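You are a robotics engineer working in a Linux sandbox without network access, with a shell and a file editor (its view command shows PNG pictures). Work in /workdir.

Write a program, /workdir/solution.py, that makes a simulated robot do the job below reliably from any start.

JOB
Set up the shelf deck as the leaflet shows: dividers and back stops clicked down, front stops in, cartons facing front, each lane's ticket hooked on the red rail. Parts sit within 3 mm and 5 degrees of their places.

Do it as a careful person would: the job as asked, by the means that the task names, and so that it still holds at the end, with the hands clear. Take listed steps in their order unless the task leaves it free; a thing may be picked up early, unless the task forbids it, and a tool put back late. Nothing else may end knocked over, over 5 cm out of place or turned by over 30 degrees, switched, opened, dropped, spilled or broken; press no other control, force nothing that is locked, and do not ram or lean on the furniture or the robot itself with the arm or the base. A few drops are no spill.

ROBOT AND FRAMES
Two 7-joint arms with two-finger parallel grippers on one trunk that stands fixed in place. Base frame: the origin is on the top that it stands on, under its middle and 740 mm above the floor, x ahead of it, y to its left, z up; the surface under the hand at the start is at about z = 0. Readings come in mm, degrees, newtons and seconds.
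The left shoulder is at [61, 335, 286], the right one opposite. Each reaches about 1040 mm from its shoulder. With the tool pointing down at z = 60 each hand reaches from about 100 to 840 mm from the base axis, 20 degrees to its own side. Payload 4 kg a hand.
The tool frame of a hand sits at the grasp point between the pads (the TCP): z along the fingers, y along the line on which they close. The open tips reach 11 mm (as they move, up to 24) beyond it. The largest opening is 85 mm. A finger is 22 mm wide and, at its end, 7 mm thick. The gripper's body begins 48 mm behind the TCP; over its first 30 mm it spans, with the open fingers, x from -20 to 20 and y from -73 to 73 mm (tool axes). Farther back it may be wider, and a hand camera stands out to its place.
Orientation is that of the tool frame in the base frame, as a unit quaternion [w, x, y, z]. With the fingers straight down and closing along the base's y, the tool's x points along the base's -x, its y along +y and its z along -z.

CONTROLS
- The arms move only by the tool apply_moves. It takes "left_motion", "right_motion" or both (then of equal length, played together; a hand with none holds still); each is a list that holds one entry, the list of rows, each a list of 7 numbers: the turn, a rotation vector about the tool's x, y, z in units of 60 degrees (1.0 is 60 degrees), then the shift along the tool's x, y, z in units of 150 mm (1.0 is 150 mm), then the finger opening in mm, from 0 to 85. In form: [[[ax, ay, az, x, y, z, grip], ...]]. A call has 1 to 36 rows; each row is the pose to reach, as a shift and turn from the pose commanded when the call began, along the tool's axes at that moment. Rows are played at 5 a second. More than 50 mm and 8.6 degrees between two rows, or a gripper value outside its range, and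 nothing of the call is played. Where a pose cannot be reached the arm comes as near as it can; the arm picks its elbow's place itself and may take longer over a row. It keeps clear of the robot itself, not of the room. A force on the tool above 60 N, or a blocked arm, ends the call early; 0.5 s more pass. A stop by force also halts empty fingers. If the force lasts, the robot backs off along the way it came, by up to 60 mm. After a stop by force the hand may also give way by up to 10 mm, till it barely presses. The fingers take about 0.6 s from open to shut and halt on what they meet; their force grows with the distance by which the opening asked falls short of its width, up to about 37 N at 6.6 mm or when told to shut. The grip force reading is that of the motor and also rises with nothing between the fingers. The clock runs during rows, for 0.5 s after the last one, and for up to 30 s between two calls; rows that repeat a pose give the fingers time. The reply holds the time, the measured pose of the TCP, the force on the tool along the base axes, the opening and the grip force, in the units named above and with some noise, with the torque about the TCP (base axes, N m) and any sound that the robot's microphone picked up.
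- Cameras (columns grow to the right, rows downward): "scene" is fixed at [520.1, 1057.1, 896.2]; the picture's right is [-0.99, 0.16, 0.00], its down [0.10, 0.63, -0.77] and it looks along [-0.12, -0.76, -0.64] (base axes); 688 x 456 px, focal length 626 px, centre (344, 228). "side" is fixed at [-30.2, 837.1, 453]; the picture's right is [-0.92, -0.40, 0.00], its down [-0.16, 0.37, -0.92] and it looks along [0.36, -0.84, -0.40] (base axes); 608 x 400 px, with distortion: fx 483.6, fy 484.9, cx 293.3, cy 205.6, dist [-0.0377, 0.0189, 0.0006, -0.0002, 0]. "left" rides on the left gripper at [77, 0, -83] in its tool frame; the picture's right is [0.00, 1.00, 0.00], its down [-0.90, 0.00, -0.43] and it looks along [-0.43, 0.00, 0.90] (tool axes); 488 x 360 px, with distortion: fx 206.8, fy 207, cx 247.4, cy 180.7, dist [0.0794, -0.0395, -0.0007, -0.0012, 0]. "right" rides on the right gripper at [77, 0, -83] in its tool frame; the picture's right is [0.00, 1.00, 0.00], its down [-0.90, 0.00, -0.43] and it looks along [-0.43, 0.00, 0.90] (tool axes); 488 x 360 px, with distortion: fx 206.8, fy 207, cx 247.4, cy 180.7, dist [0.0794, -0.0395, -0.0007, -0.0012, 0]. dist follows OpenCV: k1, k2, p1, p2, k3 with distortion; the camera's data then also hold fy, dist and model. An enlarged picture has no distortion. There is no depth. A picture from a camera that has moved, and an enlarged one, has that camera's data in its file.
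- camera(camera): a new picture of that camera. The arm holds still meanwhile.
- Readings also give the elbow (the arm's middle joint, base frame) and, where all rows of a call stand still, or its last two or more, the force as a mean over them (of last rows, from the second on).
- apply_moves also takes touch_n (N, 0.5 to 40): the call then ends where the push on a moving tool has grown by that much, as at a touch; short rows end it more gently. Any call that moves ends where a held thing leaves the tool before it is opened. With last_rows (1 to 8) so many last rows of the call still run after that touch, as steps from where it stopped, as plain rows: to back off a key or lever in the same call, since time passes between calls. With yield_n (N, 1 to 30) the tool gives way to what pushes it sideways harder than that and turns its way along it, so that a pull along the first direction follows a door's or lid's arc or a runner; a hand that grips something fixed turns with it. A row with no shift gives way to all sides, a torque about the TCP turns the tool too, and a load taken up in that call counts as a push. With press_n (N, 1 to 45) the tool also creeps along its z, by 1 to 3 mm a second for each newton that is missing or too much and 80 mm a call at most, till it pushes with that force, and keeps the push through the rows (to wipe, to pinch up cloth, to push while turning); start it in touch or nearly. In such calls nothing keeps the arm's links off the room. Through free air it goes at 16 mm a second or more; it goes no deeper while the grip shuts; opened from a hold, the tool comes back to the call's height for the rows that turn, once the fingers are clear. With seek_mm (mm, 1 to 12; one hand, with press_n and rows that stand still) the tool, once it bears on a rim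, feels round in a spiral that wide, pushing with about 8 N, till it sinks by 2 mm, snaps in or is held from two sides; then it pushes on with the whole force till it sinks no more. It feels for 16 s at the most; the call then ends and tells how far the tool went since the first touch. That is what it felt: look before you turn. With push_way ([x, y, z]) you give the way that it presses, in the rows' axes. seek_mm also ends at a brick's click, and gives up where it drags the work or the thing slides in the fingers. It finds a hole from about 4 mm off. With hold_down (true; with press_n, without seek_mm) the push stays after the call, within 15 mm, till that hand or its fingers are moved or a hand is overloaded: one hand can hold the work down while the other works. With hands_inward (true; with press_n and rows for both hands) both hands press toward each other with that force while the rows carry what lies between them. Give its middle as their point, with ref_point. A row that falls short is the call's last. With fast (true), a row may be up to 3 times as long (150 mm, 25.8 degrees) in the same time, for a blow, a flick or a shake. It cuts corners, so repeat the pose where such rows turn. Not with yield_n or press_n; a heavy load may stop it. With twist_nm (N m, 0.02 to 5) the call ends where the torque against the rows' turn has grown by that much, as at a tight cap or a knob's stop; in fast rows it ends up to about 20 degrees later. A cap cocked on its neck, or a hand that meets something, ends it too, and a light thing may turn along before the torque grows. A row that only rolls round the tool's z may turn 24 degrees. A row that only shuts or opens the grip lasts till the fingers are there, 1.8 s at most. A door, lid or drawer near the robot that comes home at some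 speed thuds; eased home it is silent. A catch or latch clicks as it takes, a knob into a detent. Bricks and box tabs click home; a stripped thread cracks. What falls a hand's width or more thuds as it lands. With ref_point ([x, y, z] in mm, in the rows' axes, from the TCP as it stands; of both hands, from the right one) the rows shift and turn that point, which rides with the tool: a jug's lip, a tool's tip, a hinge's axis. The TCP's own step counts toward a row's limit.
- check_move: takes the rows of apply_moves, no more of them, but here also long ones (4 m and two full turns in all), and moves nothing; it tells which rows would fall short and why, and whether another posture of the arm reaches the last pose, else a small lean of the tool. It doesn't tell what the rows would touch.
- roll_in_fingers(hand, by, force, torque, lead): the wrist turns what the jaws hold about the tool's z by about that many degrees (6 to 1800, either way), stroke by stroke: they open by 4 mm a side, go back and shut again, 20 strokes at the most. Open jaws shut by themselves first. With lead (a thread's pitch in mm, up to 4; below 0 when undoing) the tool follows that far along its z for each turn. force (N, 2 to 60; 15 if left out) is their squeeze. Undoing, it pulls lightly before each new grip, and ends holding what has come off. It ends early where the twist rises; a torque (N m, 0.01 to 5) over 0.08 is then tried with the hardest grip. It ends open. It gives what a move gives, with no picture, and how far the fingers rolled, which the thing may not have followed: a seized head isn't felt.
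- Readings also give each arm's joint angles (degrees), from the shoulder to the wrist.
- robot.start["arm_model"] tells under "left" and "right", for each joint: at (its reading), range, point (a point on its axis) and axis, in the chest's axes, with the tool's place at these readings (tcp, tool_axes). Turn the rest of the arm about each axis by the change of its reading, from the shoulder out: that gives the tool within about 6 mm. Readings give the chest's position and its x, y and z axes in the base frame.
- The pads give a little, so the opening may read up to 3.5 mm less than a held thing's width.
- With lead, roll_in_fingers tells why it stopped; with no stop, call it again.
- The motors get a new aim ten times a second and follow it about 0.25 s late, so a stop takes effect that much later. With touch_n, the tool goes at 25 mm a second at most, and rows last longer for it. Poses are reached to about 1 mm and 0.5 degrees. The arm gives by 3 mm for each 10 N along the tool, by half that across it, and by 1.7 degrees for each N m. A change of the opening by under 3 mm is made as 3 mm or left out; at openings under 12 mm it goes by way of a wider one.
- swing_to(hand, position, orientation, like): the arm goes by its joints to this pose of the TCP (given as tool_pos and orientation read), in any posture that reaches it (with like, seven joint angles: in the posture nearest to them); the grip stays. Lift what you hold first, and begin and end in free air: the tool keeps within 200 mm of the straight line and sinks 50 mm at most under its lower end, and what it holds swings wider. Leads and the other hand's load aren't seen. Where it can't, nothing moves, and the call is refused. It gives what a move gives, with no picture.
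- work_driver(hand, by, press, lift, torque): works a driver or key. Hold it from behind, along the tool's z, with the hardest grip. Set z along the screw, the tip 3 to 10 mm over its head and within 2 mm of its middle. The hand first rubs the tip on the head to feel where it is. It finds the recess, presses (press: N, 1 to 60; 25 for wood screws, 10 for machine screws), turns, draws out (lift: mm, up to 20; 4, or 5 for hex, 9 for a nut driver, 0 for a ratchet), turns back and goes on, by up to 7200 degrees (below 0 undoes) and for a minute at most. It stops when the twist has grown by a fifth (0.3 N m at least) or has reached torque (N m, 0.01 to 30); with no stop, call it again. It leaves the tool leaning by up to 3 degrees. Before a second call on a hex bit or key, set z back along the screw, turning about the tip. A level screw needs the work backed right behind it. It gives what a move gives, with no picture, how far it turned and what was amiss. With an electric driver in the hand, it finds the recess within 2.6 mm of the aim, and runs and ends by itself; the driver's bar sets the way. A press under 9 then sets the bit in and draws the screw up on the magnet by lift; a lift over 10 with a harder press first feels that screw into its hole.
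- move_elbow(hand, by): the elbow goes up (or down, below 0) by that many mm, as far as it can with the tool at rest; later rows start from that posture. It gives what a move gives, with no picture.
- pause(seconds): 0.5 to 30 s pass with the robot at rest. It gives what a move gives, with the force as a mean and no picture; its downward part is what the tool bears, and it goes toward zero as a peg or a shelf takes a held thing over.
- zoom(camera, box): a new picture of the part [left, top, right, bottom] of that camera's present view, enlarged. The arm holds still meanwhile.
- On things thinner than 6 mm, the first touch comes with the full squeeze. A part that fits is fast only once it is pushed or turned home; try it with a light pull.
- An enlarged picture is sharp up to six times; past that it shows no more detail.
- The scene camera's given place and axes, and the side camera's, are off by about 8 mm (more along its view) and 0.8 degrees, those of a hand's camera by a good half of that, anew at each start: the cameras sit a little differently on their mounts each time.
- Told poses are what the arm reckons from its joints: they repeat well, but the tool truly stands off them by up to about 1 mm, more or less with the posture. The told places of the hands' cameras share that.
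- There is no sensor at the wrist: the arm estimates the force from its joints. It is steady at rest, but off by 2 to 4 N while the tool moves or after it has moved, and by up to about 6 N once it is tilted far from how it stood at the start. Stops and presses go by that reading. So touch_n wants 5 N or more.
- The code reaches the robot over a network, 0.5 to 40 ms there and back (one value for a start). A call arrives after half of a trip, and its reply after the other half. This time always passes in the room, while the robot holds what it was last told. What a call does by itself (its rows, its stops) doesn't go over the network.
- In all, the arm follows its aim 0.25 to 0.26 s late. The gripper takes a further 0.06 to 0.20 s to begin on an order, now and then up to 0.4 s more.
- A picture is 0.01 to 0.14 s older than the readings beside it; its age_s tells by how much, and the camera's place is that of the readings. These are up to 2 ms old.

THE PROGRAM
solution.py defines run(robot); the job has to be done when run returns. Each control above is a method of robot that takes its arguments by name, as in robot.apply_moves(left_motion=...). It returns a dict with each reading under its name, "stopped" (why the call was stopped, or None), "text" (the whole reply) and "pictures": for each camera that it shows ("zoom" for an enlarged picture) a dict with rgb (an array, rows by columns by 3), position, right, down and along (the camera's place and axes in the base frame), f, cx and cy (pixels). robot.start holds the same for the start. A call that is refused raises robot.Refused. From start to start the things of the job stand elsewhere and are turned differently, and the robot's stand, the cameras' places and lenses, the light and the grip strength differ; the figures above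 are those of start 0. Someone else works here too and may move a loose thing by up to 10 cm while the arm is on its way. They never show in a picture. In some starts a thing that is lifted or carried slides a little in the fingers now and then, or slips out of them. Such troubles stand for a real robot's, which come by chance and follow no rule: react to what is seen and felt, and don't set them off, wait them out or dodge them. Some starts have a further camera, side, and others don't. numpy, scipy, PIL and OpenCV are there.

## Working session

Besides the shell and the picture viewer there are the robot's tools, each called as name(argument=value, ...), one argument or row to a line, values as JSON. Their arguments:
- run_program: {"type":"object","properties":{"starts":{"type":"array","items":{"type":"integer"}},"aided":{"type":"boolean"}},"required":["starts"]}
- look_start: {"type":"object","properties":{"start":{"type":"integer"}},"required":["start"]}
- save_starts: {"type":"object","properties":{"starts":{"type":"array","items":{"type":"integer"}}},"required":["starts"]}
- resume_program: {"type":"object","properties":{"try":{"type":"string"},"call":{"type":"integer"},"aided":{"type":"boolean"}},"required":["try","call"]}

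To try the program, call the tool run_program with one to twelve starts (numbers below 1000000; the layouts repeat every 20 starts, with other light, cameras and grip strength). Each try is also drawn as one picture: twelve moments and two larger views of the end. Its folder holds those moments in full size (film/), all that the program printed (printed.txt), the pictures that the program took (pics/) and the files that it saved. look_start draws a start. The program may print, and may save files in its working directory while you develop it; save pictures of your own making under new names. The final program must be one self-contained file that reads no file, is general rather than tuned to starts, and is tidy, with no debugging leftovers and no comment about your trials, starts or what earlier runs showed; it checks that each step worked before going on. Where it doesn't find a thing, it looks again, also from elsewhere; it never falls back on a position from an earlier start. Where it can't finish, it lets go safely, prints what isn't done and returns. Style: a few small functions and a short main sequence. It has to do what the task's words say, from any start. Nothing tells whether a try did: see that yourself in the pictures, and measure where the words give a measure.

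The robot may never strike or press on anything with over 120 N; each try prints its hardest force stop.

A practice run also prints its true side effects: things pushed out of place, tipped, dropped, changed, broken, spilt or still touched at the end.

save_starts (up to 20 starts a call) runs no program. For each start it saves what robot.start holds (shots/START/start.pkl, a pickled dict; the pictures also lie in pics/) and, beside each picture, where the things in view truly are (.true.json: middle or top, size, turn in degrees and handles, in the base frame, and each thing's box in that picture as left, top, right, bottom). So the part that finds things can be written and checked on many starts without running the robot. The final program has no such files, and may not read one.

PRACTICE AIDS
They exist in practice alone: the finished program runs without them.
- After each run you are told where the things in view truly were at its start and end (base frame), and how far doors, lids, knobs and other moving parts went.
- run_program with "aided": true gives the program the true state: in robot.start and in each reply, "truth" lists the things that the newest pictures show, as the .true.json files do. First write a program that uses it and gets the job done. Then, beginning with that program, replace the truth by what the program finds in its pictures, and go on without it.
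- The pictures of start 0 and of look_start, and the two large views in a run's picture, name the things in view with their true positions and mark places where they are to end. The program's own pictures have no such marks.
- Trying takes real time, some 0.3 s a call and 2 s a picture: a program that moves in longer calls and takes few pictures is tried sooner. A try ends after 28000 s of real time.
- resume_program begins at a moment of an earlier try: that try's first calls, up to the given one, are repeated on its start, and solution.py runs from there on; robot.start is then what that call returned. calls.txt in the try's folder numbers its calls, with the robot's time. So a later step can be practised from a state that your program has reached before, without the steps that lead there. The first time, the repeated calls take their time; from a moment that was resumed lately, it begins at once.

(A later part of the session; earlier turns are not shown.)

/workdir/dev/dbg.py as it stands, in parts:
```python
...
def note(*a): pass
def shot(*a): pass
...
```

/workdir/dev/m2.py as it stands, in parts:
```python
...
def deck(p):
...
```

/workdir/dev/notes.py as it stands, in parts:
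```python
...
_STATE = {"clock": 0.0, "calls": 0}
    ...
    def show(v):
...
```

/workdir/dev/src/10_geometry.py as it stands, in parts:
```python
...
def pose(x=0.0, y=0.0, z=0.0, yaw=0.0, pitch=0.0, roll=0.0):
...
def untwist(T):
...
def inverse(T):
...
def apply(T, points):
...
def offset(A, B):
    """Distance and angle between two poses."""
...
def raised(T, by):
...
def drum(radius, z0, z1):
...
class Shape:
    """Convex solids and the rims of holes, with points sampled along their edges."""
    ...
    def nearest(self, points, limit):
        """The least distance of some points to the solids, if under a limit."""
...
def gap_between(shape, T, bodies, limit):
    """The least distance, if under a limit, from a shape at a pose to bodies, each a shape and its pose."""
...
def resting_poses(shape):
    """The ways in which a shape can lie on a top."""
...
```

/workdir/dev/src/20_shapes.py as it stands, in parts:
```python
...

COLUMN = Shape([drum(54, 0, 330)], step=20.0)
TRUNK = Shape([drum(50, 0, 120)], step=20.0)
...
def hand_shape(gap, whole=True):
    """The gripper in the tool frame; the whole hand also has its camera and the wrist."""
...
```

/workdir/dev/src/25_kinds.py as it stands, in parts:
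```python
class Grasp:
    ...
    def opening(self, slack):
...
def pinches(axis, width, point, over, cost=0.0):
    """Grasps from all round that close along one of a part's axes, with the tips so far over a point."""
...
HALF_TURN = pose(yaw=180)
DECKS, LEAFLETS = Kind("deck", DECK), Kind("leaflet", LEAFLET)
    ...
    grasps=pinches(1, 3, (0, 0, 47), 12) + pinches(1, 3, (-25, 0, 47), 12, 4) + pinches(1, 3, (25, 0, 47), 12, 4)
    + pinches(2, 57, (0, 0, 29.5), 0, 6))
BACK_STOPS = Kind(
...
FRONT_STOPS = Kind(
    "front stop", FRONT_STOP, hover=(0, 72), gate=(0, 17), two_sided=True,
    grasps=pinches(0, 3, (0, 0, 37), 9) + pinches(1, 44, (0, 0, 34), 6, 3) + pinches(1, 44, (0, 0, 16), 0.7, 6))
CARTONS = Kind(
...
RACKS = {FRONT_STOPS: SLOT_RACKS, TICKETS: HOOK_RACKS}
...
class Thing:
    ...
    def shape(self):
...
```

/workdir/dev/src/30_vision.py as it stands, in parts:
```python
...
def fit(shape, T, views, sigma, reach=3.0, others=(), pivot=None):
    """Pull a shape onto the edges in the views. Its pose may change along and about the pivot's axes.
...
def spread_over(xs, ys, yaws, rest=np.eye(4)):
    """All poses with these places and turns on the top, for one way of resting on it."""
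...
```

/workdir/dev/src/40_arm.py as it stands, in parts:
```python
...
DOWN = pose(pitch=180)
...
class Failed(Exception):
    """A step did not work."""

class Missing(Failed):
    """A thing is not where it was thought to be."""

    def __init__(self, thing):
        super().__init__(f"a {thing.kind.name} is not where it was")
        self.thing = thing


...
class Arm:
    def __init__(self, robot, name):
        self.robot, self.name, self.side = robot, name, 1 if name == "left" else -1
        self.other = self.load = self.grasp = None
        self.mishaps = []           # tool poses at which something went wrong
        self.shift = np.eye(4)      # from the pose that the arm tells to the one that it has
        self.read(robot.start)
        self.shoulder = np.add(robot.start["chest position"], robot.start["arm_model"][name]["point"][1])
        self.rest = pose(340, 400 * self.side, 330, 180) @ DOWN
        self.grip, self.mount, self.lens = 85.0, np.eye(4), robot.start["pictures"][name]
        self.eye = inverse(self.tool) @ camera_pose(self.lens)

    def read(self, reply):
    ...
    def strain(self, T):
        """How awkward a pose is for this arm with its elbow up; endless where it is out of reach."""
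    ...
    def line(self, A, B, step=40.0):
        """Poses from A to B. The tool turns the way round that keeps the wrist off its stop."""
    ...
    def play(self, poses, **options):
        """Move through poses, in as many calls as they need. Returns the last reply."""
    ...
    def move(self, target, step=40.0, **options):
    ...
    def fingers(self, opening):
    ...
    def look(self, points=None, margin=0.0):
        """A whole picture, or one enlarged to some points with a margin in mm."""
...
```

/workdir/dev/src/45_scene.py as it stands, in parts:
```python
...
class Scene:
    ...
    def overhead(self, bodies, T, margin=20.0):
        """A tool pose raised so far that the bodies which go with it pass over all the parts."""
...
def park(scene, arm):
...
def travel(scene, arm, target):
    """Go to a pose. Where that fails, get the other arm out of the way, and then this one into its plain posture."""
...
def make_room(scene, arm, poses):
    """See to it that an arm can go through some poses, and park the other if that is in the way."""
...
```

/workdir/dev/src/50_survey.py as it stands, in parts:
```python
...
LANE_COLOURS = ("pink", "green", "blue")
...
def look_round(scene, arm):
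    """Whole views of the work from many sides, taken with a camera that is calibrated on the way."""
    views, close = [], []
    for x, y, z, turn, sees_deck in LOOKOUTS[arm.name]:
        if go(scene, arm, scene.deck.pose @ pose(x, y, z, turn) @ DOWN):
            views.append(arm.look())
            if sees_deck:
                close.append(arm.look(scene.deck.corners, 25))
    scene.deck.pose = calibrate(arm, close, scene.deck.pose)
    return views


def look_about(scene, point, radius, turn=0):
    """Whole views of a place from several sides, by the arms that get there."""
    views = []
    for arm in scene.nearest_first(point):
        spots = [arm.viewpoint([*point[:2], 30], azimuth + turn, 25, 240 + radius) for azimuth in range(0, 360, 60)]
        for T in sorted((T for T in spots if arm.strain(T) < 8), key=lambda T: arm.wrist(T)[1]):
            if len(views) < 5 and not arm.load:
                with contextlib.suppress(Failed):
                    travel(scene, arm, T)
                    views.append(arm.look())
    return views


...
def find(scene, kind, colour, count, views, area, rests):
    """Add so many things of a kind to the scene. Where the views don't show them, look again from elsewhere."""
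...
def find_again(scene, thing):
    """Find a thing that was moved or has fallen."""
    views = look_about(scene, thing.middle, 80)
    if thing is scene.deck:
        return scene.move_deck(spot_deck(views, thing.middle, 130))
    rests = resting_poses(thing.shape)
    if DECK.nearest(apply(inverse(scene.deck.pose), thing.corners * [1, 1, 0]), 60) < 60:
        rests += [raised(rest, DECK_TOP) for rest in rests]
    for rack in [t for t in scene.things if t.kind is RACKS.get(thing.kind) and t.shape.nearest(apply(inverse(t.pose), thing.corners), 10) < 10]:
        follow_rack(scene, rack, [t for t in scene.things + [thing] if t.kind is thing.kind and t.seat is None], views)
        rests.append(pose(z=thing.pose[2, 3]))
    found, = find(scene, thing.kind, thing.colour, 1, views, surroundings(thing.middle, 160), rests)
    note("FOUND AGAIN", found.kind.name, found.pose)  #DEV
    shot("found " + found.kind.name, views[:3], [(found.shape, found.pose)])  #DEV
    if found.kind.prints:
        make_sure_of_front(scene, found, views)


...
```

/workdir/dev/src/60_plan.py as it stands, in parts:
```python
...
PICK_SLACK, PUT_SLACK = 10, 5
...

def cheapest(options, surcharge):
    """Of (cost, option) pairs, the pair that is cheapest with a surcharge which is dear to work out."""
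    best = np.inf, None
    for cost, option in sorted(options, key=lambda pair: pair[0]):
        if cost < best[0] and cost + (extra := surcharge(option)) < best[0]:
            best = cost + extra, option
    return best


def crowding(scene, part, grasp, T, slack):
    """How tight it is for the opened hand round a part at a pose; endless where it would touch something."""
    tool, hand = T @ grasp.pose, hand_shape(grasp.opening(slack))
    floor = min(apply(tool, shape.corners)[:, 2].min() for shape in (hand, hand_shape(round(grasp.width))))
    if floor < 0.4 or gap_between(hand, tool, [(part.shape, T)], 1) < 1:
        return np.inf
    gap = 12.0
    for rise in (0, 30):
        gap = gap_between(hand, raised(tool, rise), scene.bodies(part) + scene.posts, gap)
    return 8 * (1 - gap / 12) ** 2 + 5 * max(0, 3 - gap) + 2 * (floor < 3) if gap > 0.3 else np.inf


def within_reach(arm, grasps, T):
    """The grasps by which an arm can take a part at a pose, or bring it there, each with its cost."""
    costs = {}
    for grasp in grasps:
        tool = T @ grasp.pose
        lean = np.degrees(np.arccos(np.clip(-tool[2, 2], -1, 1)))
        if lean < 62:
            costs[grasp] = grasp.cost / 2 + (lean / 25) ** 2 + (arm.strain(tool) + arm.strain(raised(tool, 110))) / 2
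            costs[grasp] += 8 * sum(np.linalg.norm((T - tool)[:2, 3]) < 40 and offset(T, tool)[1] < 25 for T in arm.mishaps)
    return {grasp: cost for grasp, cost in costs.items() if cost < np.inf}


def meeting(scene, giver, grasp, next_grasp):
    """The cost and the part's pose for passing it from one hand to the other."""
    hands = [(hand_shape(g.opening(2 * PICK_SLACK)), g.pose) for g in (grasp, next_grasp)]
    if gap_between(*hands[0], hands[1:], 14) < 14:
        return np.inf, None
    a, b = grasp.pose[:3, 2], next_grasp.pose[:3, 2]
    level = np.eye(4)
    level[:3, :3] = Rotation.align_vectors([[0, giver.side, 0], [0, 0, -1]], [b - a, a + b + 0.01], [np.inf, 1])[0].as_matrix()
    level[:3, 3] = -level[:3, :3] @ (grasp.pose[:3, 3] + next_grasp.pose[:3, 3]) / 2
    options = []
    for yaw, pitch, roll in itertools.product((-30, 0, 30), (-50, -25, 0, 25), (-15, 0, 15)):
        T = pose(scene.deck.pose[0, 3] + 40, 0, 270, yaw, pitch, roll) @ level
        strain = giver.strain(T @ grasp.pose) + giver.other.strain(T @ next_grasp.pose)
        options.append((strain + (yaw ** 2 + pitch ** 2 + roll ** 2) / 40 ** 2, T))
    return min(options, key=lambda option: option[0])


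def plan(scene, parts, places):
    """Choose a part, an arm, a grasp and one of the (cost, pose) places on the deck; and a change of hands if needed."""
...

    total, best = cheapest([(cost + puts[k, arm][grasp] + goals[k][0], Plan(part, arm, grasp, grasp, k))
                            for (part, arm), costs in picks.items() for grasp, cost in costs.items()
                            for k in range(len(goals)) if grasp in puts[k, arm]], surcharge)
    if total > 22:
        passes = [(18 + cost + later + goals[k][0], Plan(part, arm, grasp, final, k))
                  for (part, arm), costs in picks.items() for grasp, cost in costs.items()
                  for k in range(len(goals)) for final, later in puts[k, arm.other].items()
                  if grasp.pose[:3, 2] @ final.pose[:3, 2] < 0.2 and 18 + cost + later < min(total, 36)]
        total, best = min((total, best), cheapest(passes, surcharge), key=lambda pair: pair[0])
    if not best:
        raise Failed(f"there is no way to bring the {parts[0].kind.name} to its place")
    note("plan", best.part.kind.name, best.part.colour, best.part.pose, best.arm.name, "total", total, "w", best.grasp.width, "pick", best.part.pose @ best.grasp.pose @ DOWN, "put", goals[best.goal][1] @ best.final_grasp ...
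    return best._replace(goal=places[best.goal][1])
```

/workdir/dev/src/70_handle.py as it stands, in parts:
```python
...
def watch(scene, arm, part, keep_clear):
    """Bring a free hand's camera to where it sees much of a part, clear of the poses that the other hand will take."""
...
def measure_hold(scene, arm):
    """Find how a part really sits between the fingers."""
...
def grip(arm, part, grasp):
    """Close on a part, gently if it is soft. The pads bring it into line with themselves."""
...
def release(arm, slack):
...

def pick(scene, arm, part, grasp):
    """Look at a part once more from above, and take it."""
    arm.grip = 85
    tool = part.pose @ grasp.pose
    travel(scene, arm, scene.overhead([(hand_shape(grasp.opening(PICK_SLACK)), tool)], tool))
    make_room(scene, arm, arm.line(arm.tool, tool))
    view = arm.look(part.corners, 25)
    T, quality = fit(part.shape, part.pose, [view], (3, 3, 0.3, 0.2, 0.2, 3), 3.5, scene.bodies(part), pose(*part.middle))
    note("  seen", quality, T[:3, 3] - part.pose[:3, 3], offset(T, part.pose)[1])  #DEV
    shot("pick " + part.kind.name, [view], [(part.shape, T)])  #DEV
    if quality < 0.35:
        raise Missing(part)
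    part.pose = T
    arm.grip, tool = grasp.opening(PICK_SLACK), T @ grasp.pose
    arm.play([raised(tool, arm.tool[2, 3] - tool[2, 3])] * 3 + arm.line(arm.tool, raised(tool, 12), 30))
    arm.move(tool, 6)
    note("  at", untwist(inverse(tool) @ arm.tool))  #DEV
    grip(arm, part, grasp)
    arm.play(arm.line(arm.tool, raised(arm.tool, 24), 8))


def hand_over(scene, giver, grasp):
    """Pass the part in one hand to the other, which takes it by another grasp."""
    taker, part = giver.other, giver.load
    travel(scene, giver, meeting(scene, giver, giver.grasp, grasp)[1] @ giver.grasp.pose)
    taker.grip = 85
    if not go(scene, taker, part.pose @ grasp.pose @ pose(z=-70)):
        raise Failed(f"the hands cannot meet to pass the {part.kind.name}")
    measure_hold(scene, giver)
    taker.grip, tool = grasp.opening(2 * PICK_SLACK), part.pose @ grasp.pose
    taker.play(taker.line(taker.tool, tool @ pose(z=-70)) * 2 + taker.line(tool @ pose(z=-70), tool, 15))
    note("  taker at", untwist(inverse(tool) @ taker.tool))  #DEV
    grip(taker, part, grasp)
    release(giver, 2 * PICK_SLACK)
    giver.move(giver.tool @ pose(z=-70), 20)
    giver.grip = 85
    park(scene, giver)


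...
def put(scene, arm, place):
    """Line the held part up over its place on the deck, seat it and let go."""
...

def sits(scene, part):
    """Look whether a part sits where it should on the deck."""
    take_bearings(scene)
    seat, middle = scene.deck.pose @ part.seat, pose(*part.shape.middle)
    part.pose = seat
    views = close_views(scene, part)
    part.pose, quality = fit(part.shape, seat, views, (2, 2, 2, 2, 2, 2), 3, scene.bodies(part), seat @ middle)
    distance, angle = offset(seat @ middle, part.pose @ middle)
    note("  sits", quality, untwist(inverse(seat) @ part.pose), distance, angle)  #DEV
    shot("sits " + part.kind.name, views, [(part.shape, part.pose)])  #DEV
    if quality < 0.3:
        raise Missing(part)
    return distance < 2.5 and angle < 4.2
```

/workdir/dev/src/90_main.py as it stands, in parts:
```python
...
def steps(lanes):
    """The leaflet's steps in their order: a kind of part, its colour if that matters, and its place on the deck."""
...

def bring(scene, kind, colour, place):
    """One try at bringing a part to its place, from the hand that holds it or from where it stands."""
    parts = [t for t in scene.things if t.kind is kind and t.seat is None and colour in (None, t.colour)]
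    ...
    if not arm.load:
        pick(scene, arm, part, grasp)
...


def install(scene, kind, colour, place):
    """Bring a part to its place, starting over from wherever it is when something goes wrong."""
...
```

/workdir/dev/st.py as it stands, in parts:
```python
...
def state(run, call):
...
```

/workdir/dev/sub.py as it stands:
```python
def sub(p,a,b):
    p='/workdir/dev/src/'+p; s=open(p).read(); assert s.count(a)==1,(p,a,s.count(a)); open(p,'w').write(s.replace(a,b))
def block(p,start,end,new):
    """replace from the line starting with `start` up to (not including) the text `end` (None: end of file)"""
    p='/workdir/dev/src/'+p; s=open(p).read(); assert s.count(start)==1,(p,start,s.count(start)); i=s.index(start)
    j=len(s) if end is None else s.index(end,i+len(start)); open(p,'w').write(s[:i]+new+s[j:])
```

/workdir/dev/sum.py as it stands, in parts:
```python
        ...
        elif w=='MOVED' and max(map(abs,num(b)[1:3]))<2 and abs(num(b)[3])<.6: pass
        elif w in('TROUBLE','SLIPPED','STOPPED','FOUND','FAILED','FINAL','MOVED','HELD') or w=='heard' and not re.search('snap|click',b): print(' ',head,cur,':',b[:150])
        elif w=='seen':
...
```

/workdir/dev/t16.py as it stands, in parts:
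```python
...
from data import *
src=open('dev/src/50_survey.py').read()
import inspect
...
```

```bash
cd /workdir; cp -r dev/src dev/src_ctx4; python3 - <<'E'
import sys; sys.path.insert(0,'dev')
from sub import *
sub('40_arm.py',"self.rest = pose(340, 400 * self.side, 330, 180) @ DOWN","self.rest = pose(300, 700 * self.side, 350, 180 + 45 * self.side) @ DOWN")
sub('20_shapes.py',"COLUMN = Shape([drum(54, 0, 330)], step=20.0)","COLUMN = Shape([drum(54, 0, 220), drum(78, 220, 380)], step=20.0)")
sub('25_kinds.py',"""    + pinches(2, 57, (0, 0, 29.5), 0, 6))""","""    + pinches(2, 9, (-69, 0, 4.5), -2.7, 4) + pinches(2, 9, (69, 0, 4.5), -2.7, 4)
    + pinches(2, 57, (-30, 0, 29.5), 1, 8) + pinches(2, 57, (30, 0, 29.5), 1, 8))""")
sub('25_kinds.py',"pinches(1, 44, (0, 0, 16), 0.7, 6))","pinches(1, 44, (0, 0, 14), 1.2, 6))")
block('60_plan.py',"def crowding(","def meeting(",'''def crowding(scene, part, grasp, T, slack):
    """How tight it is for the opened hand round a part at a pose and on its way there; endless where it would touch."""
    tool, hand = T @ grasp.pose, hand_shape(grasp.opening(slack))
    floor = min(apply(tool, shape.corners)[:, 2].min() for shape in (hand, hand_shape(round(grasp.width))))
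    if floor < -0.6 or any(gap_between(hand, U, [(part.shape, T)], 1) < 1 for U in (tool, raised(backed(tool), 30))):
        return np.inf
    gap = 12.0
    for U in (tool, backed(tool), raised(tool, 40)):
        gap = gap_between(hand, U, scene.bodies(part) + scene.posts, gap)
    return 8 * (1 - gap / 12) ** 2 + 5 * max(0, 3 - gap) + 2 * (floor < 3) if gap > 0.3 else np.inf


def within_reach(arm, grasps, T):
    """The grasps by which an arm can take a part at a pose, or bring it there, each with its cost."""
    costs = {}
    for grasp in grasps:
        tool = T @ grasp.pose
        lean = np.degrees(np.arccos(np.clip(-tool[2, 2], -1, 1)))
        if lean < 62:
            costs[grasp] = grasp.cost / 2 + (lean / 25) ** 2 + (arm.strain(tool) + arm.strain(raised(tool, 110))) / 2
            for mishap in arm.mishaps:
                if np.linalg.norm((mishap - tool)[:2, 3]) < 40:
                    costs[grasp] += 12 if offset(mishap, tool)[1] < 25 else 4
    return {grasp: cost for grasp, cost in costs.items() if cost < np.inf}


''')
sub('60_plan.py','''def cheapest(''','''def backed(tool):
    """Where the last, straight stretch to a grasp begins."""
    return tool @ pose(z=-25)


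def cheapest(''')
sub('60_plan.py',"if gap_between(*hands[0], hands[1:], 14) < 14:","gap = gap_between(*hands[0], hands[1:], 20)\n    if gap < 8:")
sub('60_plan.py',"options.append((strain + (yaw ** 2 + pitch ** 2 + roll ** 2) / 40 ** 2, T))","options.append((strain + (yaw ** 2 + pitch ** 2 + roll ** 2) / 40 ** 2 + (20 - gap) / 3, T))")
sub('60_plan.py',"18 + cost + later < min(total, 36)]","18 + cost + later < min(total, 50)]")
sub('60_plan.py',"""raise Failed(f"there is no way""","""raise Blocked(f"there is no way""")
sub('40_arm.py','''class Missing(Failed):''','''class Blocked(Failed):
    """No grasp does for a part as things stand."""


class Missing(Failed):''')
s=open('dev/src/60_plan.py').read()
s+='''

def free_places(scene, part):
    """Places on the bare top, with their costs and in the deck's frame, where a part can be put aside."""
    others = scene.bodies(part) + scene.posts
    radius = np.linalg.norm(part.shape.half[:2])

    def cost(T):
        point = apply(scene.deck.pose @ T, [[0, 0, 10]])
        room = min(shape.nearest(apply(inverse(U), point), radius + 90) for shape, U in others) - radius
        return (90 - room) / 6 + np.linalg.norm(point - part.middle) / 200 + 50 * (room < 10)

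    spots = sorted(spread_over(np.arange(-120, 121, 30), np.arange(-360, 361, 30), [0]), key=cost)
    spots = [spots[0], next(T for T in spots if offset(T, spots[0])[0] > 100)]
    rests = [(0 if rest[2, 2] > 0.99 else 6 + apply(rest, part.shape.middle)[2] / 3, rest) for rest in resting_poses(part.shape)]
    return [(cost(T) + extra, T @ pose(yaw=yaw) @ pose(*-apply(rest, part.shape.middle)[:2]) @ rest)
            for T in spots for extra, rest in sorted(rests, key=lambda pair: pair[0])[:3] for yaw in (0, 90, 180, 270)]
'''
open('dev/src/60_plan.py','w').write(s)
block('70_handle.py',"def pick(","def hand_over(",'''def pick(scene, arm, part, grasp):
    """Look at a part once more from above, and take it."""
    arm.grip = 85
    tool = backed(part.pose @ grasp.pose)
    travel(scene, arm, scene.overhead([(hand_shape(grasp.opening(PICK_SLACK)), tool)], tool))
    make_room(scene, arm, [raised(arm.tool, 30)] + arm.line(arm.tool, tool) + [part.pose @ grasp.pose])
    view = arm.look(part.corners, 25)
    T, quality = fit(part.shape, part.pose, [view], (3, 3, 0.3, 0.2, 0.2, 3), 3.5, scene.bodies(part), pose(*part.middle))
    note("  seen", quality, T[:3, 3] - part.pose[:3, 3], offset(T, part.pose)[1])  #DEV
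    shot("pick " + part.kind.name, [view], [(part.shape, T)])  #DEV
    if quality < 0.35:
        raise Missing(part)
    part.pose = T
    arm.grip, tool = grasp.opening(PICK_SLACK), T @ grasp.pose
    arm.play([raised(backed(tool), (arm.tool - backed(tool))[2, 3])] * 3 + arm.line(arm.tool, backed(tool), 25))
    arm.move(tool, 7)
    note("  at", untwist(inverse(tool) @ arm.tool), arm.force)  #DEV
    grip(arm, part, grasp)
    arm.play(arm.line(arm.tool, raised(arm.tool, 24), 8))


''')
sub('70_handle.py','''def sits(scene''','''def set_down(scene, arm, place):
    """Stand the held part on the bare top."""
    part, goal = arm.load, scene.deck.pose @ place
    travel(scene, arm, raised(goal, 40) @ arm.grasp.pose)
    watch(scene, arm.other, part, [raised(arm.tool, by) for by in (-40, 0, 80)])
    measure_hold(scene, arm)
    arm.move(raised(goal, 15) @ arm.grasp.pose, 15)
    arm.move(raised(goal, -1.5) @ arm.grasp.pose, 4, touch_n=6)
    release(arm, PICK_SLACK)
    withdraw(scene, arm)


def withdraw(scene, arm):
    arm.move(scene.overhead(arm.bodies(), arm.tool), 25)
    arm.fingers(85)


def sits(scene''')
block('90_main.py',"def bring(","def install(",'''def take(scene, parts, places):
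    """Get one of some parts into a hand that can bring it to one of some places. Returns that arm and place."""
    part, arm, grasp, final_grasp, goal = plan(scene, parts, places)
    if not arm.load:
        pick(scene, arm, part, grasp)
    if final_grasp is grasp:
        return arm, goal
    hand_over(scene, arm, final_grasp)
    return arm.other, goal


def make_way(scene, parts):
    """Put aside what is in a hand, else a loose part that stands close to some parts, else one of these."""
    bodies = [(part.shape, part.pose) for part in parts]
    gaps = {t: gap_between(t.shape, t.pose, bodies, 60) for t in scene.things
            if t.kind.grasps and t.kind not in RACKS and t.seat is None and t not in parts}
    held = [arm.load for arm in scene.arms if arm.load]
    for part in held or sorted((t for t in gaps if gaps[t] < 60), key=gaps.get) + parts:
        with contextlib.suppress(Blocked):
            note("ASIDE", part.kind.name, part.pose)  #DEV
            return set_down(scene, *take(scene, [part], free_places(scene, part)))


def bring(scene, kind, colour, place):
    """One try at bringing a part to its place, from the hand that holds it or from where it stands."""
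    parts = [t for t in scene.things if t.kind is kind and t.seat is None and colour in (None, t.colour)]
    places = [(0, place)] + kind.two_sided * [(0, place @ HALF_TURN)] + kind.soft * [(6, raised(place, 14))]
    try:
        arm, goal = take(scene, parts, places)
    except Blocked:
        make_way(scene, parts)
        raise
    part = arm.load
    put(scene, arm, goal)
    part.seat = raised(goal, place[2, 3] - goal[2, 3])
    withdraw(scene, arm)
    if not sits(scene, part):
        part.seat = None
        raise Failed(f"the {kind.name} does not sit right")


''')
E
sh dev/build.sh; cat dev/dbg.py | head -20
cat > dev/t22.py <<'E'
"""plans for all resting poses of all kinds at random free places"""
from st import *
import time
dbg.note=lambda *a:None
rng=np.random.default_rng(0)
S=steps(LANE_COLOURS); files=sorted(glob.glob('runs/016_start2/state*.pkl'))
for n in map(int,sys.argv[1:]):
    sc=state('016_start2',int(files[n][-7:-4])); kind,colour,place=S[n]
    part=[t for t in sc.things if t.kind is kind and t.seat is None and colour in (None,t.colour)][0]
    sc.things=[t for t in sc.things if t is part or t.seat is not None or t.kind in(DECKS,LEAFLETS)]
    places=[(0,place)]+kind.two_sided*[(0,place@HALF_TURN)]+kind.soft*[(6,raised(place,14))]
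    for rest in resting_poses(kind.shape):
        out=[]; t0=time.time()
        for k in range(4):
            part.pose=pose(rng.uniform(260,430),sc.deck.pose[1,3]+(1 if n<7 else -1)*rng.uniform(230,330),0,rng.uniform(0,360))@rest
            L=[]; dbg.note=lambda *a:L.append(a)
            try: p=plan(sc,[part],places); out.append('%.0f/w%d%s'%(L[-1][6],p.grasp.width,'H'*(p.grasp is not p.final_grasp)))
            except Failed: out.append('--')
        print(kind.name,show(rest[2,:3]),out,'%.1fs'%((time.time()-t0)/4),flush=True)
E
(timeout 560 python3 dev/t22.py 2 5 8 > view/o1.txt &  timeout 560 python3 dev/t22.py 11 15 17 > view/o2.txt; wait); cat view/o1.txt view/o2.txt
```

```text
1564 lines
"""Offline helpers: load the program's parts and its pictures."""
import glob, json, os, sys, time, pickle
os.environ['OMP_NUM_THREADS'] = '1'; os.environ['OPENBLAS_NUM_THREADS'] = '1'
for f in sorted(glob.glob('/workdir/dev/src/*.py')):
    exec(compile(open(f).read(), f, 'exec'))
def note(*a): pass
def shot(*a): pass
def keep(*a): pass
from tools import load
from types import SimpleNamespace as NS
np.set_printoptions(precision=2, suppress=True, linewidth=170)
TOOL_CAM = np.eye(4); TOOL_CAM[:3, :3] = Rotation.from_matrix(np.c_[[0, 1, 0], [-0.9022, 0, -0.4313], [-0.4313, 0, 0.9022]]).as_matrix(); TOOL_CAM[:3, 3] = [76.6, 0, -83.5]
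class FakeArm:
    def __init__(s, mount=None, gap=85): s.mount = np.eye(4) if mount is None else mount; s.gap = gap; s.shift = np.eye(4); s.tool = np.eye(4); s.other = NS(gap=85, tool=pose(-2000, 0, -2000))
def vload(path, arm):
    p = load(path); T = np.eye(4); T[:3, :3] = Rotation.from_matrix(np.c_[p['right'], p['down'], p['along']]).as_matrix(); T[:3, 3] = p['position']
    arm.tool = T @ inverse(TOOL_CAM)
    return View(p, arm)
def overlay(view, items, hand=False, gamma=0.7, up=1):
    im = np.ascontiguousarray((255 * (view.rgb / 255.) ** gamma).astype(np.uint8))
divider [0.0 0.0 1.0] ['0/w3', '1/w3', '0/w3', '0/w3'] 0.1s
divider [-0.0 -1.0 0.0] ['20/w9H', '21/w9H', '21/w9H', '21/w9H'] 0.1s
divider [-0.0 -1.0 -0.1] ['21/w9H', '20/w9H', '22/w9H', '24/w9H'] 0.1s
divider [0.0 1.0 0.0] ['20/w9H', '22/w9H', '21/w9H', '21/w9H'] 0.2s
divider [0.0 1.0 -0.1] ['24/w9H', '20/w9H', '21/w9H', '20/w9H'] 0.1s
back stop [0.0 0.0 1.0] ['0/w4', '1/w4', '0/w4', '1/w4'] 0.0s
back stop [-0.2 -1.0 0.0] ['22/w9H', '11/w4', '21/w9H', '13/w4'] 0.1s
back stop [1.0 0.0 0.0] ['21/w9H', '20/w9H', '20/w9H', '20/w9H'] 0.2s
back stop [-0.9 0.0 -0.5] ['24/w42H', '22/w28H', '22/w28H', '23/w28H'] 0.2s
back stop [-0.2 1.0 0.0] ['26/w9H', '17/w4', '21/w9H', '11/w4'] 0.2s
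front stop [-1.0 0.0 0.0] ['25/w44H', '25/w44H', '24/w44H', '25/w44H'] 0.3s
front stop [1.0 0.0 0.0] ['24/w44H', '25/w44H', '24/w44H', '25/w44H'] 0.3s
carton [0.0 0.0 1.0] ['0/w56', '1/w56', '1/w34', '0/w56'] 0.1s
carton [0.0 1.0 0.0] ['13/w34', '13/w34', '22/w34', '15/w34'] 0.1s
carton [-1.0 0.0 0.0] ['9/w56', '19/w56H', '8/w56', '19/w56H'] 0.2s
carton [1.0 0.0 0.0] ['11/w56', '12/w56', '11/w56', '20/w56H'] 0.3s
carton [-0.0 -1.0 0.0] ['13/w34', '13/w34', '20/w34H', '20/w34H'] 0.5s
carton [-0.0 0.0 -1.0] ['20/w34H', '20/w34H', '20/w56H', '21/w34H'] 0.3s
carton [0.0 0.0 1.0] ['19/w56', '17/w56', '18/w56', '18/w56'] 0.4s
carton [0.0 1.0 0.0] ['38/w34H', '37/w34H', '38/w34H', '38/w34H'] 1.5s
carton [-1.0 0.0 0.0] ['37/w56H', '37/w56H', '37/w56H', '37/w56H'] 1.3s
carton [1.0 0.0 0.0] ['37/w56H', '37/w56H', '37/w56H', '37/w56H'] 1.1s
carton [-0.0 -1.0 0.0] ['37/w34H', '37/w34H', '36/w34H', '37/w34H'] 1.3s
carton [-0.0 0.0 -1.0] ['37/w56H', '37/w34H', '36/w56H', '37/w34H'] 1.9s
ticket [1.0 0.0 0.0] ['30/w48H', '28/w48H', '29/w48H', '28/w48H'] 0.7s
ticket [-0.0 0.0 -1.0] ['25/w48H', '25/w48H', '25/w48H', '25/w48H'] 0.9s
ticket [0.0 1.0 0.0] ['32/w8H', '30/w8H', '30/w8H', '30/w8H'] 0.5s
ticket [-1.0 0.0 0.0] ['14/w48', '14/w48', '30/w48H', '26/w48'] 0.3s
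ticket [-0.0 -1.0 0.0] ['31/w8H', '31/w8H', '31/w8H', '30/w8H'] 0.4s
ticket [-0.9 0.0 0.5] ['7/w48', '14/w48', '7/w48', '8/w48'] 0.1s
```

```bash
cd /workdir; python3 - <<'E'
import sys; sys.path.insert(0,'dev')
from sub import *
sub('50_survey.py',"""                    views.append(arm.look())
    return views


def spot(""","""                    views += [arm.look(), arm.look([[*point[:2], 20]], radius + 30)]
    return views


def spot(""")
sub('50_survey.py',"if len(views) < 5 and not arm.load:","if len(views) < 10 and not arm.load:")
sub('50_survey.py',"""    if thing is scene.deck:
        return scene.move_deck""","""    stash(scene, thing, views)  #DEV
    if thing is scene.deck:
        return scene.move_deck""")
sub('50_survey.py',"found, = find(scene, thing.kind, thing.colour, 1, views, surroundings","found, = find(scene, thing.kind, thing.colour, 1, views[1::2] if thing.kind is FRONT_STOPS else views[::2], surroundings")
E
cat >> dev/notes.py <<'E'


def stash(scene, thing, views):
    """Saves a search for offline work."""
    data = dict(thing=(thing.kind.name, thing.colour, thing.pose), things=[(t.kind.name, t.colour, t.pose, t.seat) for t in scene.things],
                views=[dict(f=v.f, centre=v.centre, png=cv2.imencode(".png", v.rgb)[1], valid=cv2.imencode(".png", v.valid)[1], camera=v.camera,
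                            tools=[T for _, T in v.hands], gaps=[v.arm.gap, v.arm.other.gap]) for v in views])
    _pickle.dump(data, open("search%03d.pkl" % _STATE["calls"], "wb"))
E
cat > dev/drops.py <<'E'
# practice only: lets parts fall on purpose, to try out the recovery
_RNG = None
_DROP = {"armed": False, "p": 0.45}
_pick, _install, _play = pick, install, Arm.play


def pick(scene, arm, part, grasp):
    global _RNG
    _pick(scene, arm, part, grasp)
    _RNG = _RNG or np.random.default_rng(int(abs(scene.deck.pose[0, 3]) * 1e4))
    _DROP["armed"] = _DROP.pop("first", False) and _RNG.random() < _DROP["p"]


def _dropping(self, poses, **options):
    if self.load and _DROP["armed"] and len(poses) > 4:
        _DROP["armed"] = False
        k = int(_RNG.integers(2, 7) if _RNG.random() < 0.6 else _RNG.integers(2, max(3, 0.8 * len(poses))))
        rows = poses[:k + 2][:35]
        motion = self.motion(rows)
        for row in motion[self.name + "_motion"][0][k - 1:]:
            row[6] = float(max(13, self.grasp.width + 6))
        fallen, self.load = self.load, None
        self.grip = max(13, self.grasp.width + 6)
        self.load = fallen
        self.read(self.robot.apply_moves(**motion))
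        self.load = None
        note("DROPPED", fallen.kind.name, fallen.pose)
        raise Missing(fallen)
    return _play(self, poses, **options)


Arm.play = _dropping
ATTEMPTS = 4


def install(scene, kind, colour, place):
    _DROP["first"] = True
    try:
        _install(scene, kind, colour, place)
    except (Failed, IndexError) as trouble:
        note("FAILED", trouble)
        scene.lost.clear()
        for arm in scene.arms:
            if arm.load:
                scene.things.remove(arm.load)
                arm.load = None
                park(scene, arm)
                arm.fingers(85)
E
sed -i 's/^def keep(\*a): pass/def keep(*a): pass\ndef stash(*a): pass/' dev/dbg.py; sed -i "s/'FINAL','MOVED','HELD')/'FINAL','MOVED','HELD','DROPPED','ASIDE')/" dev/sum.py
sh dev/build.sh dev/drops.py
```

```text
1623 lines
```

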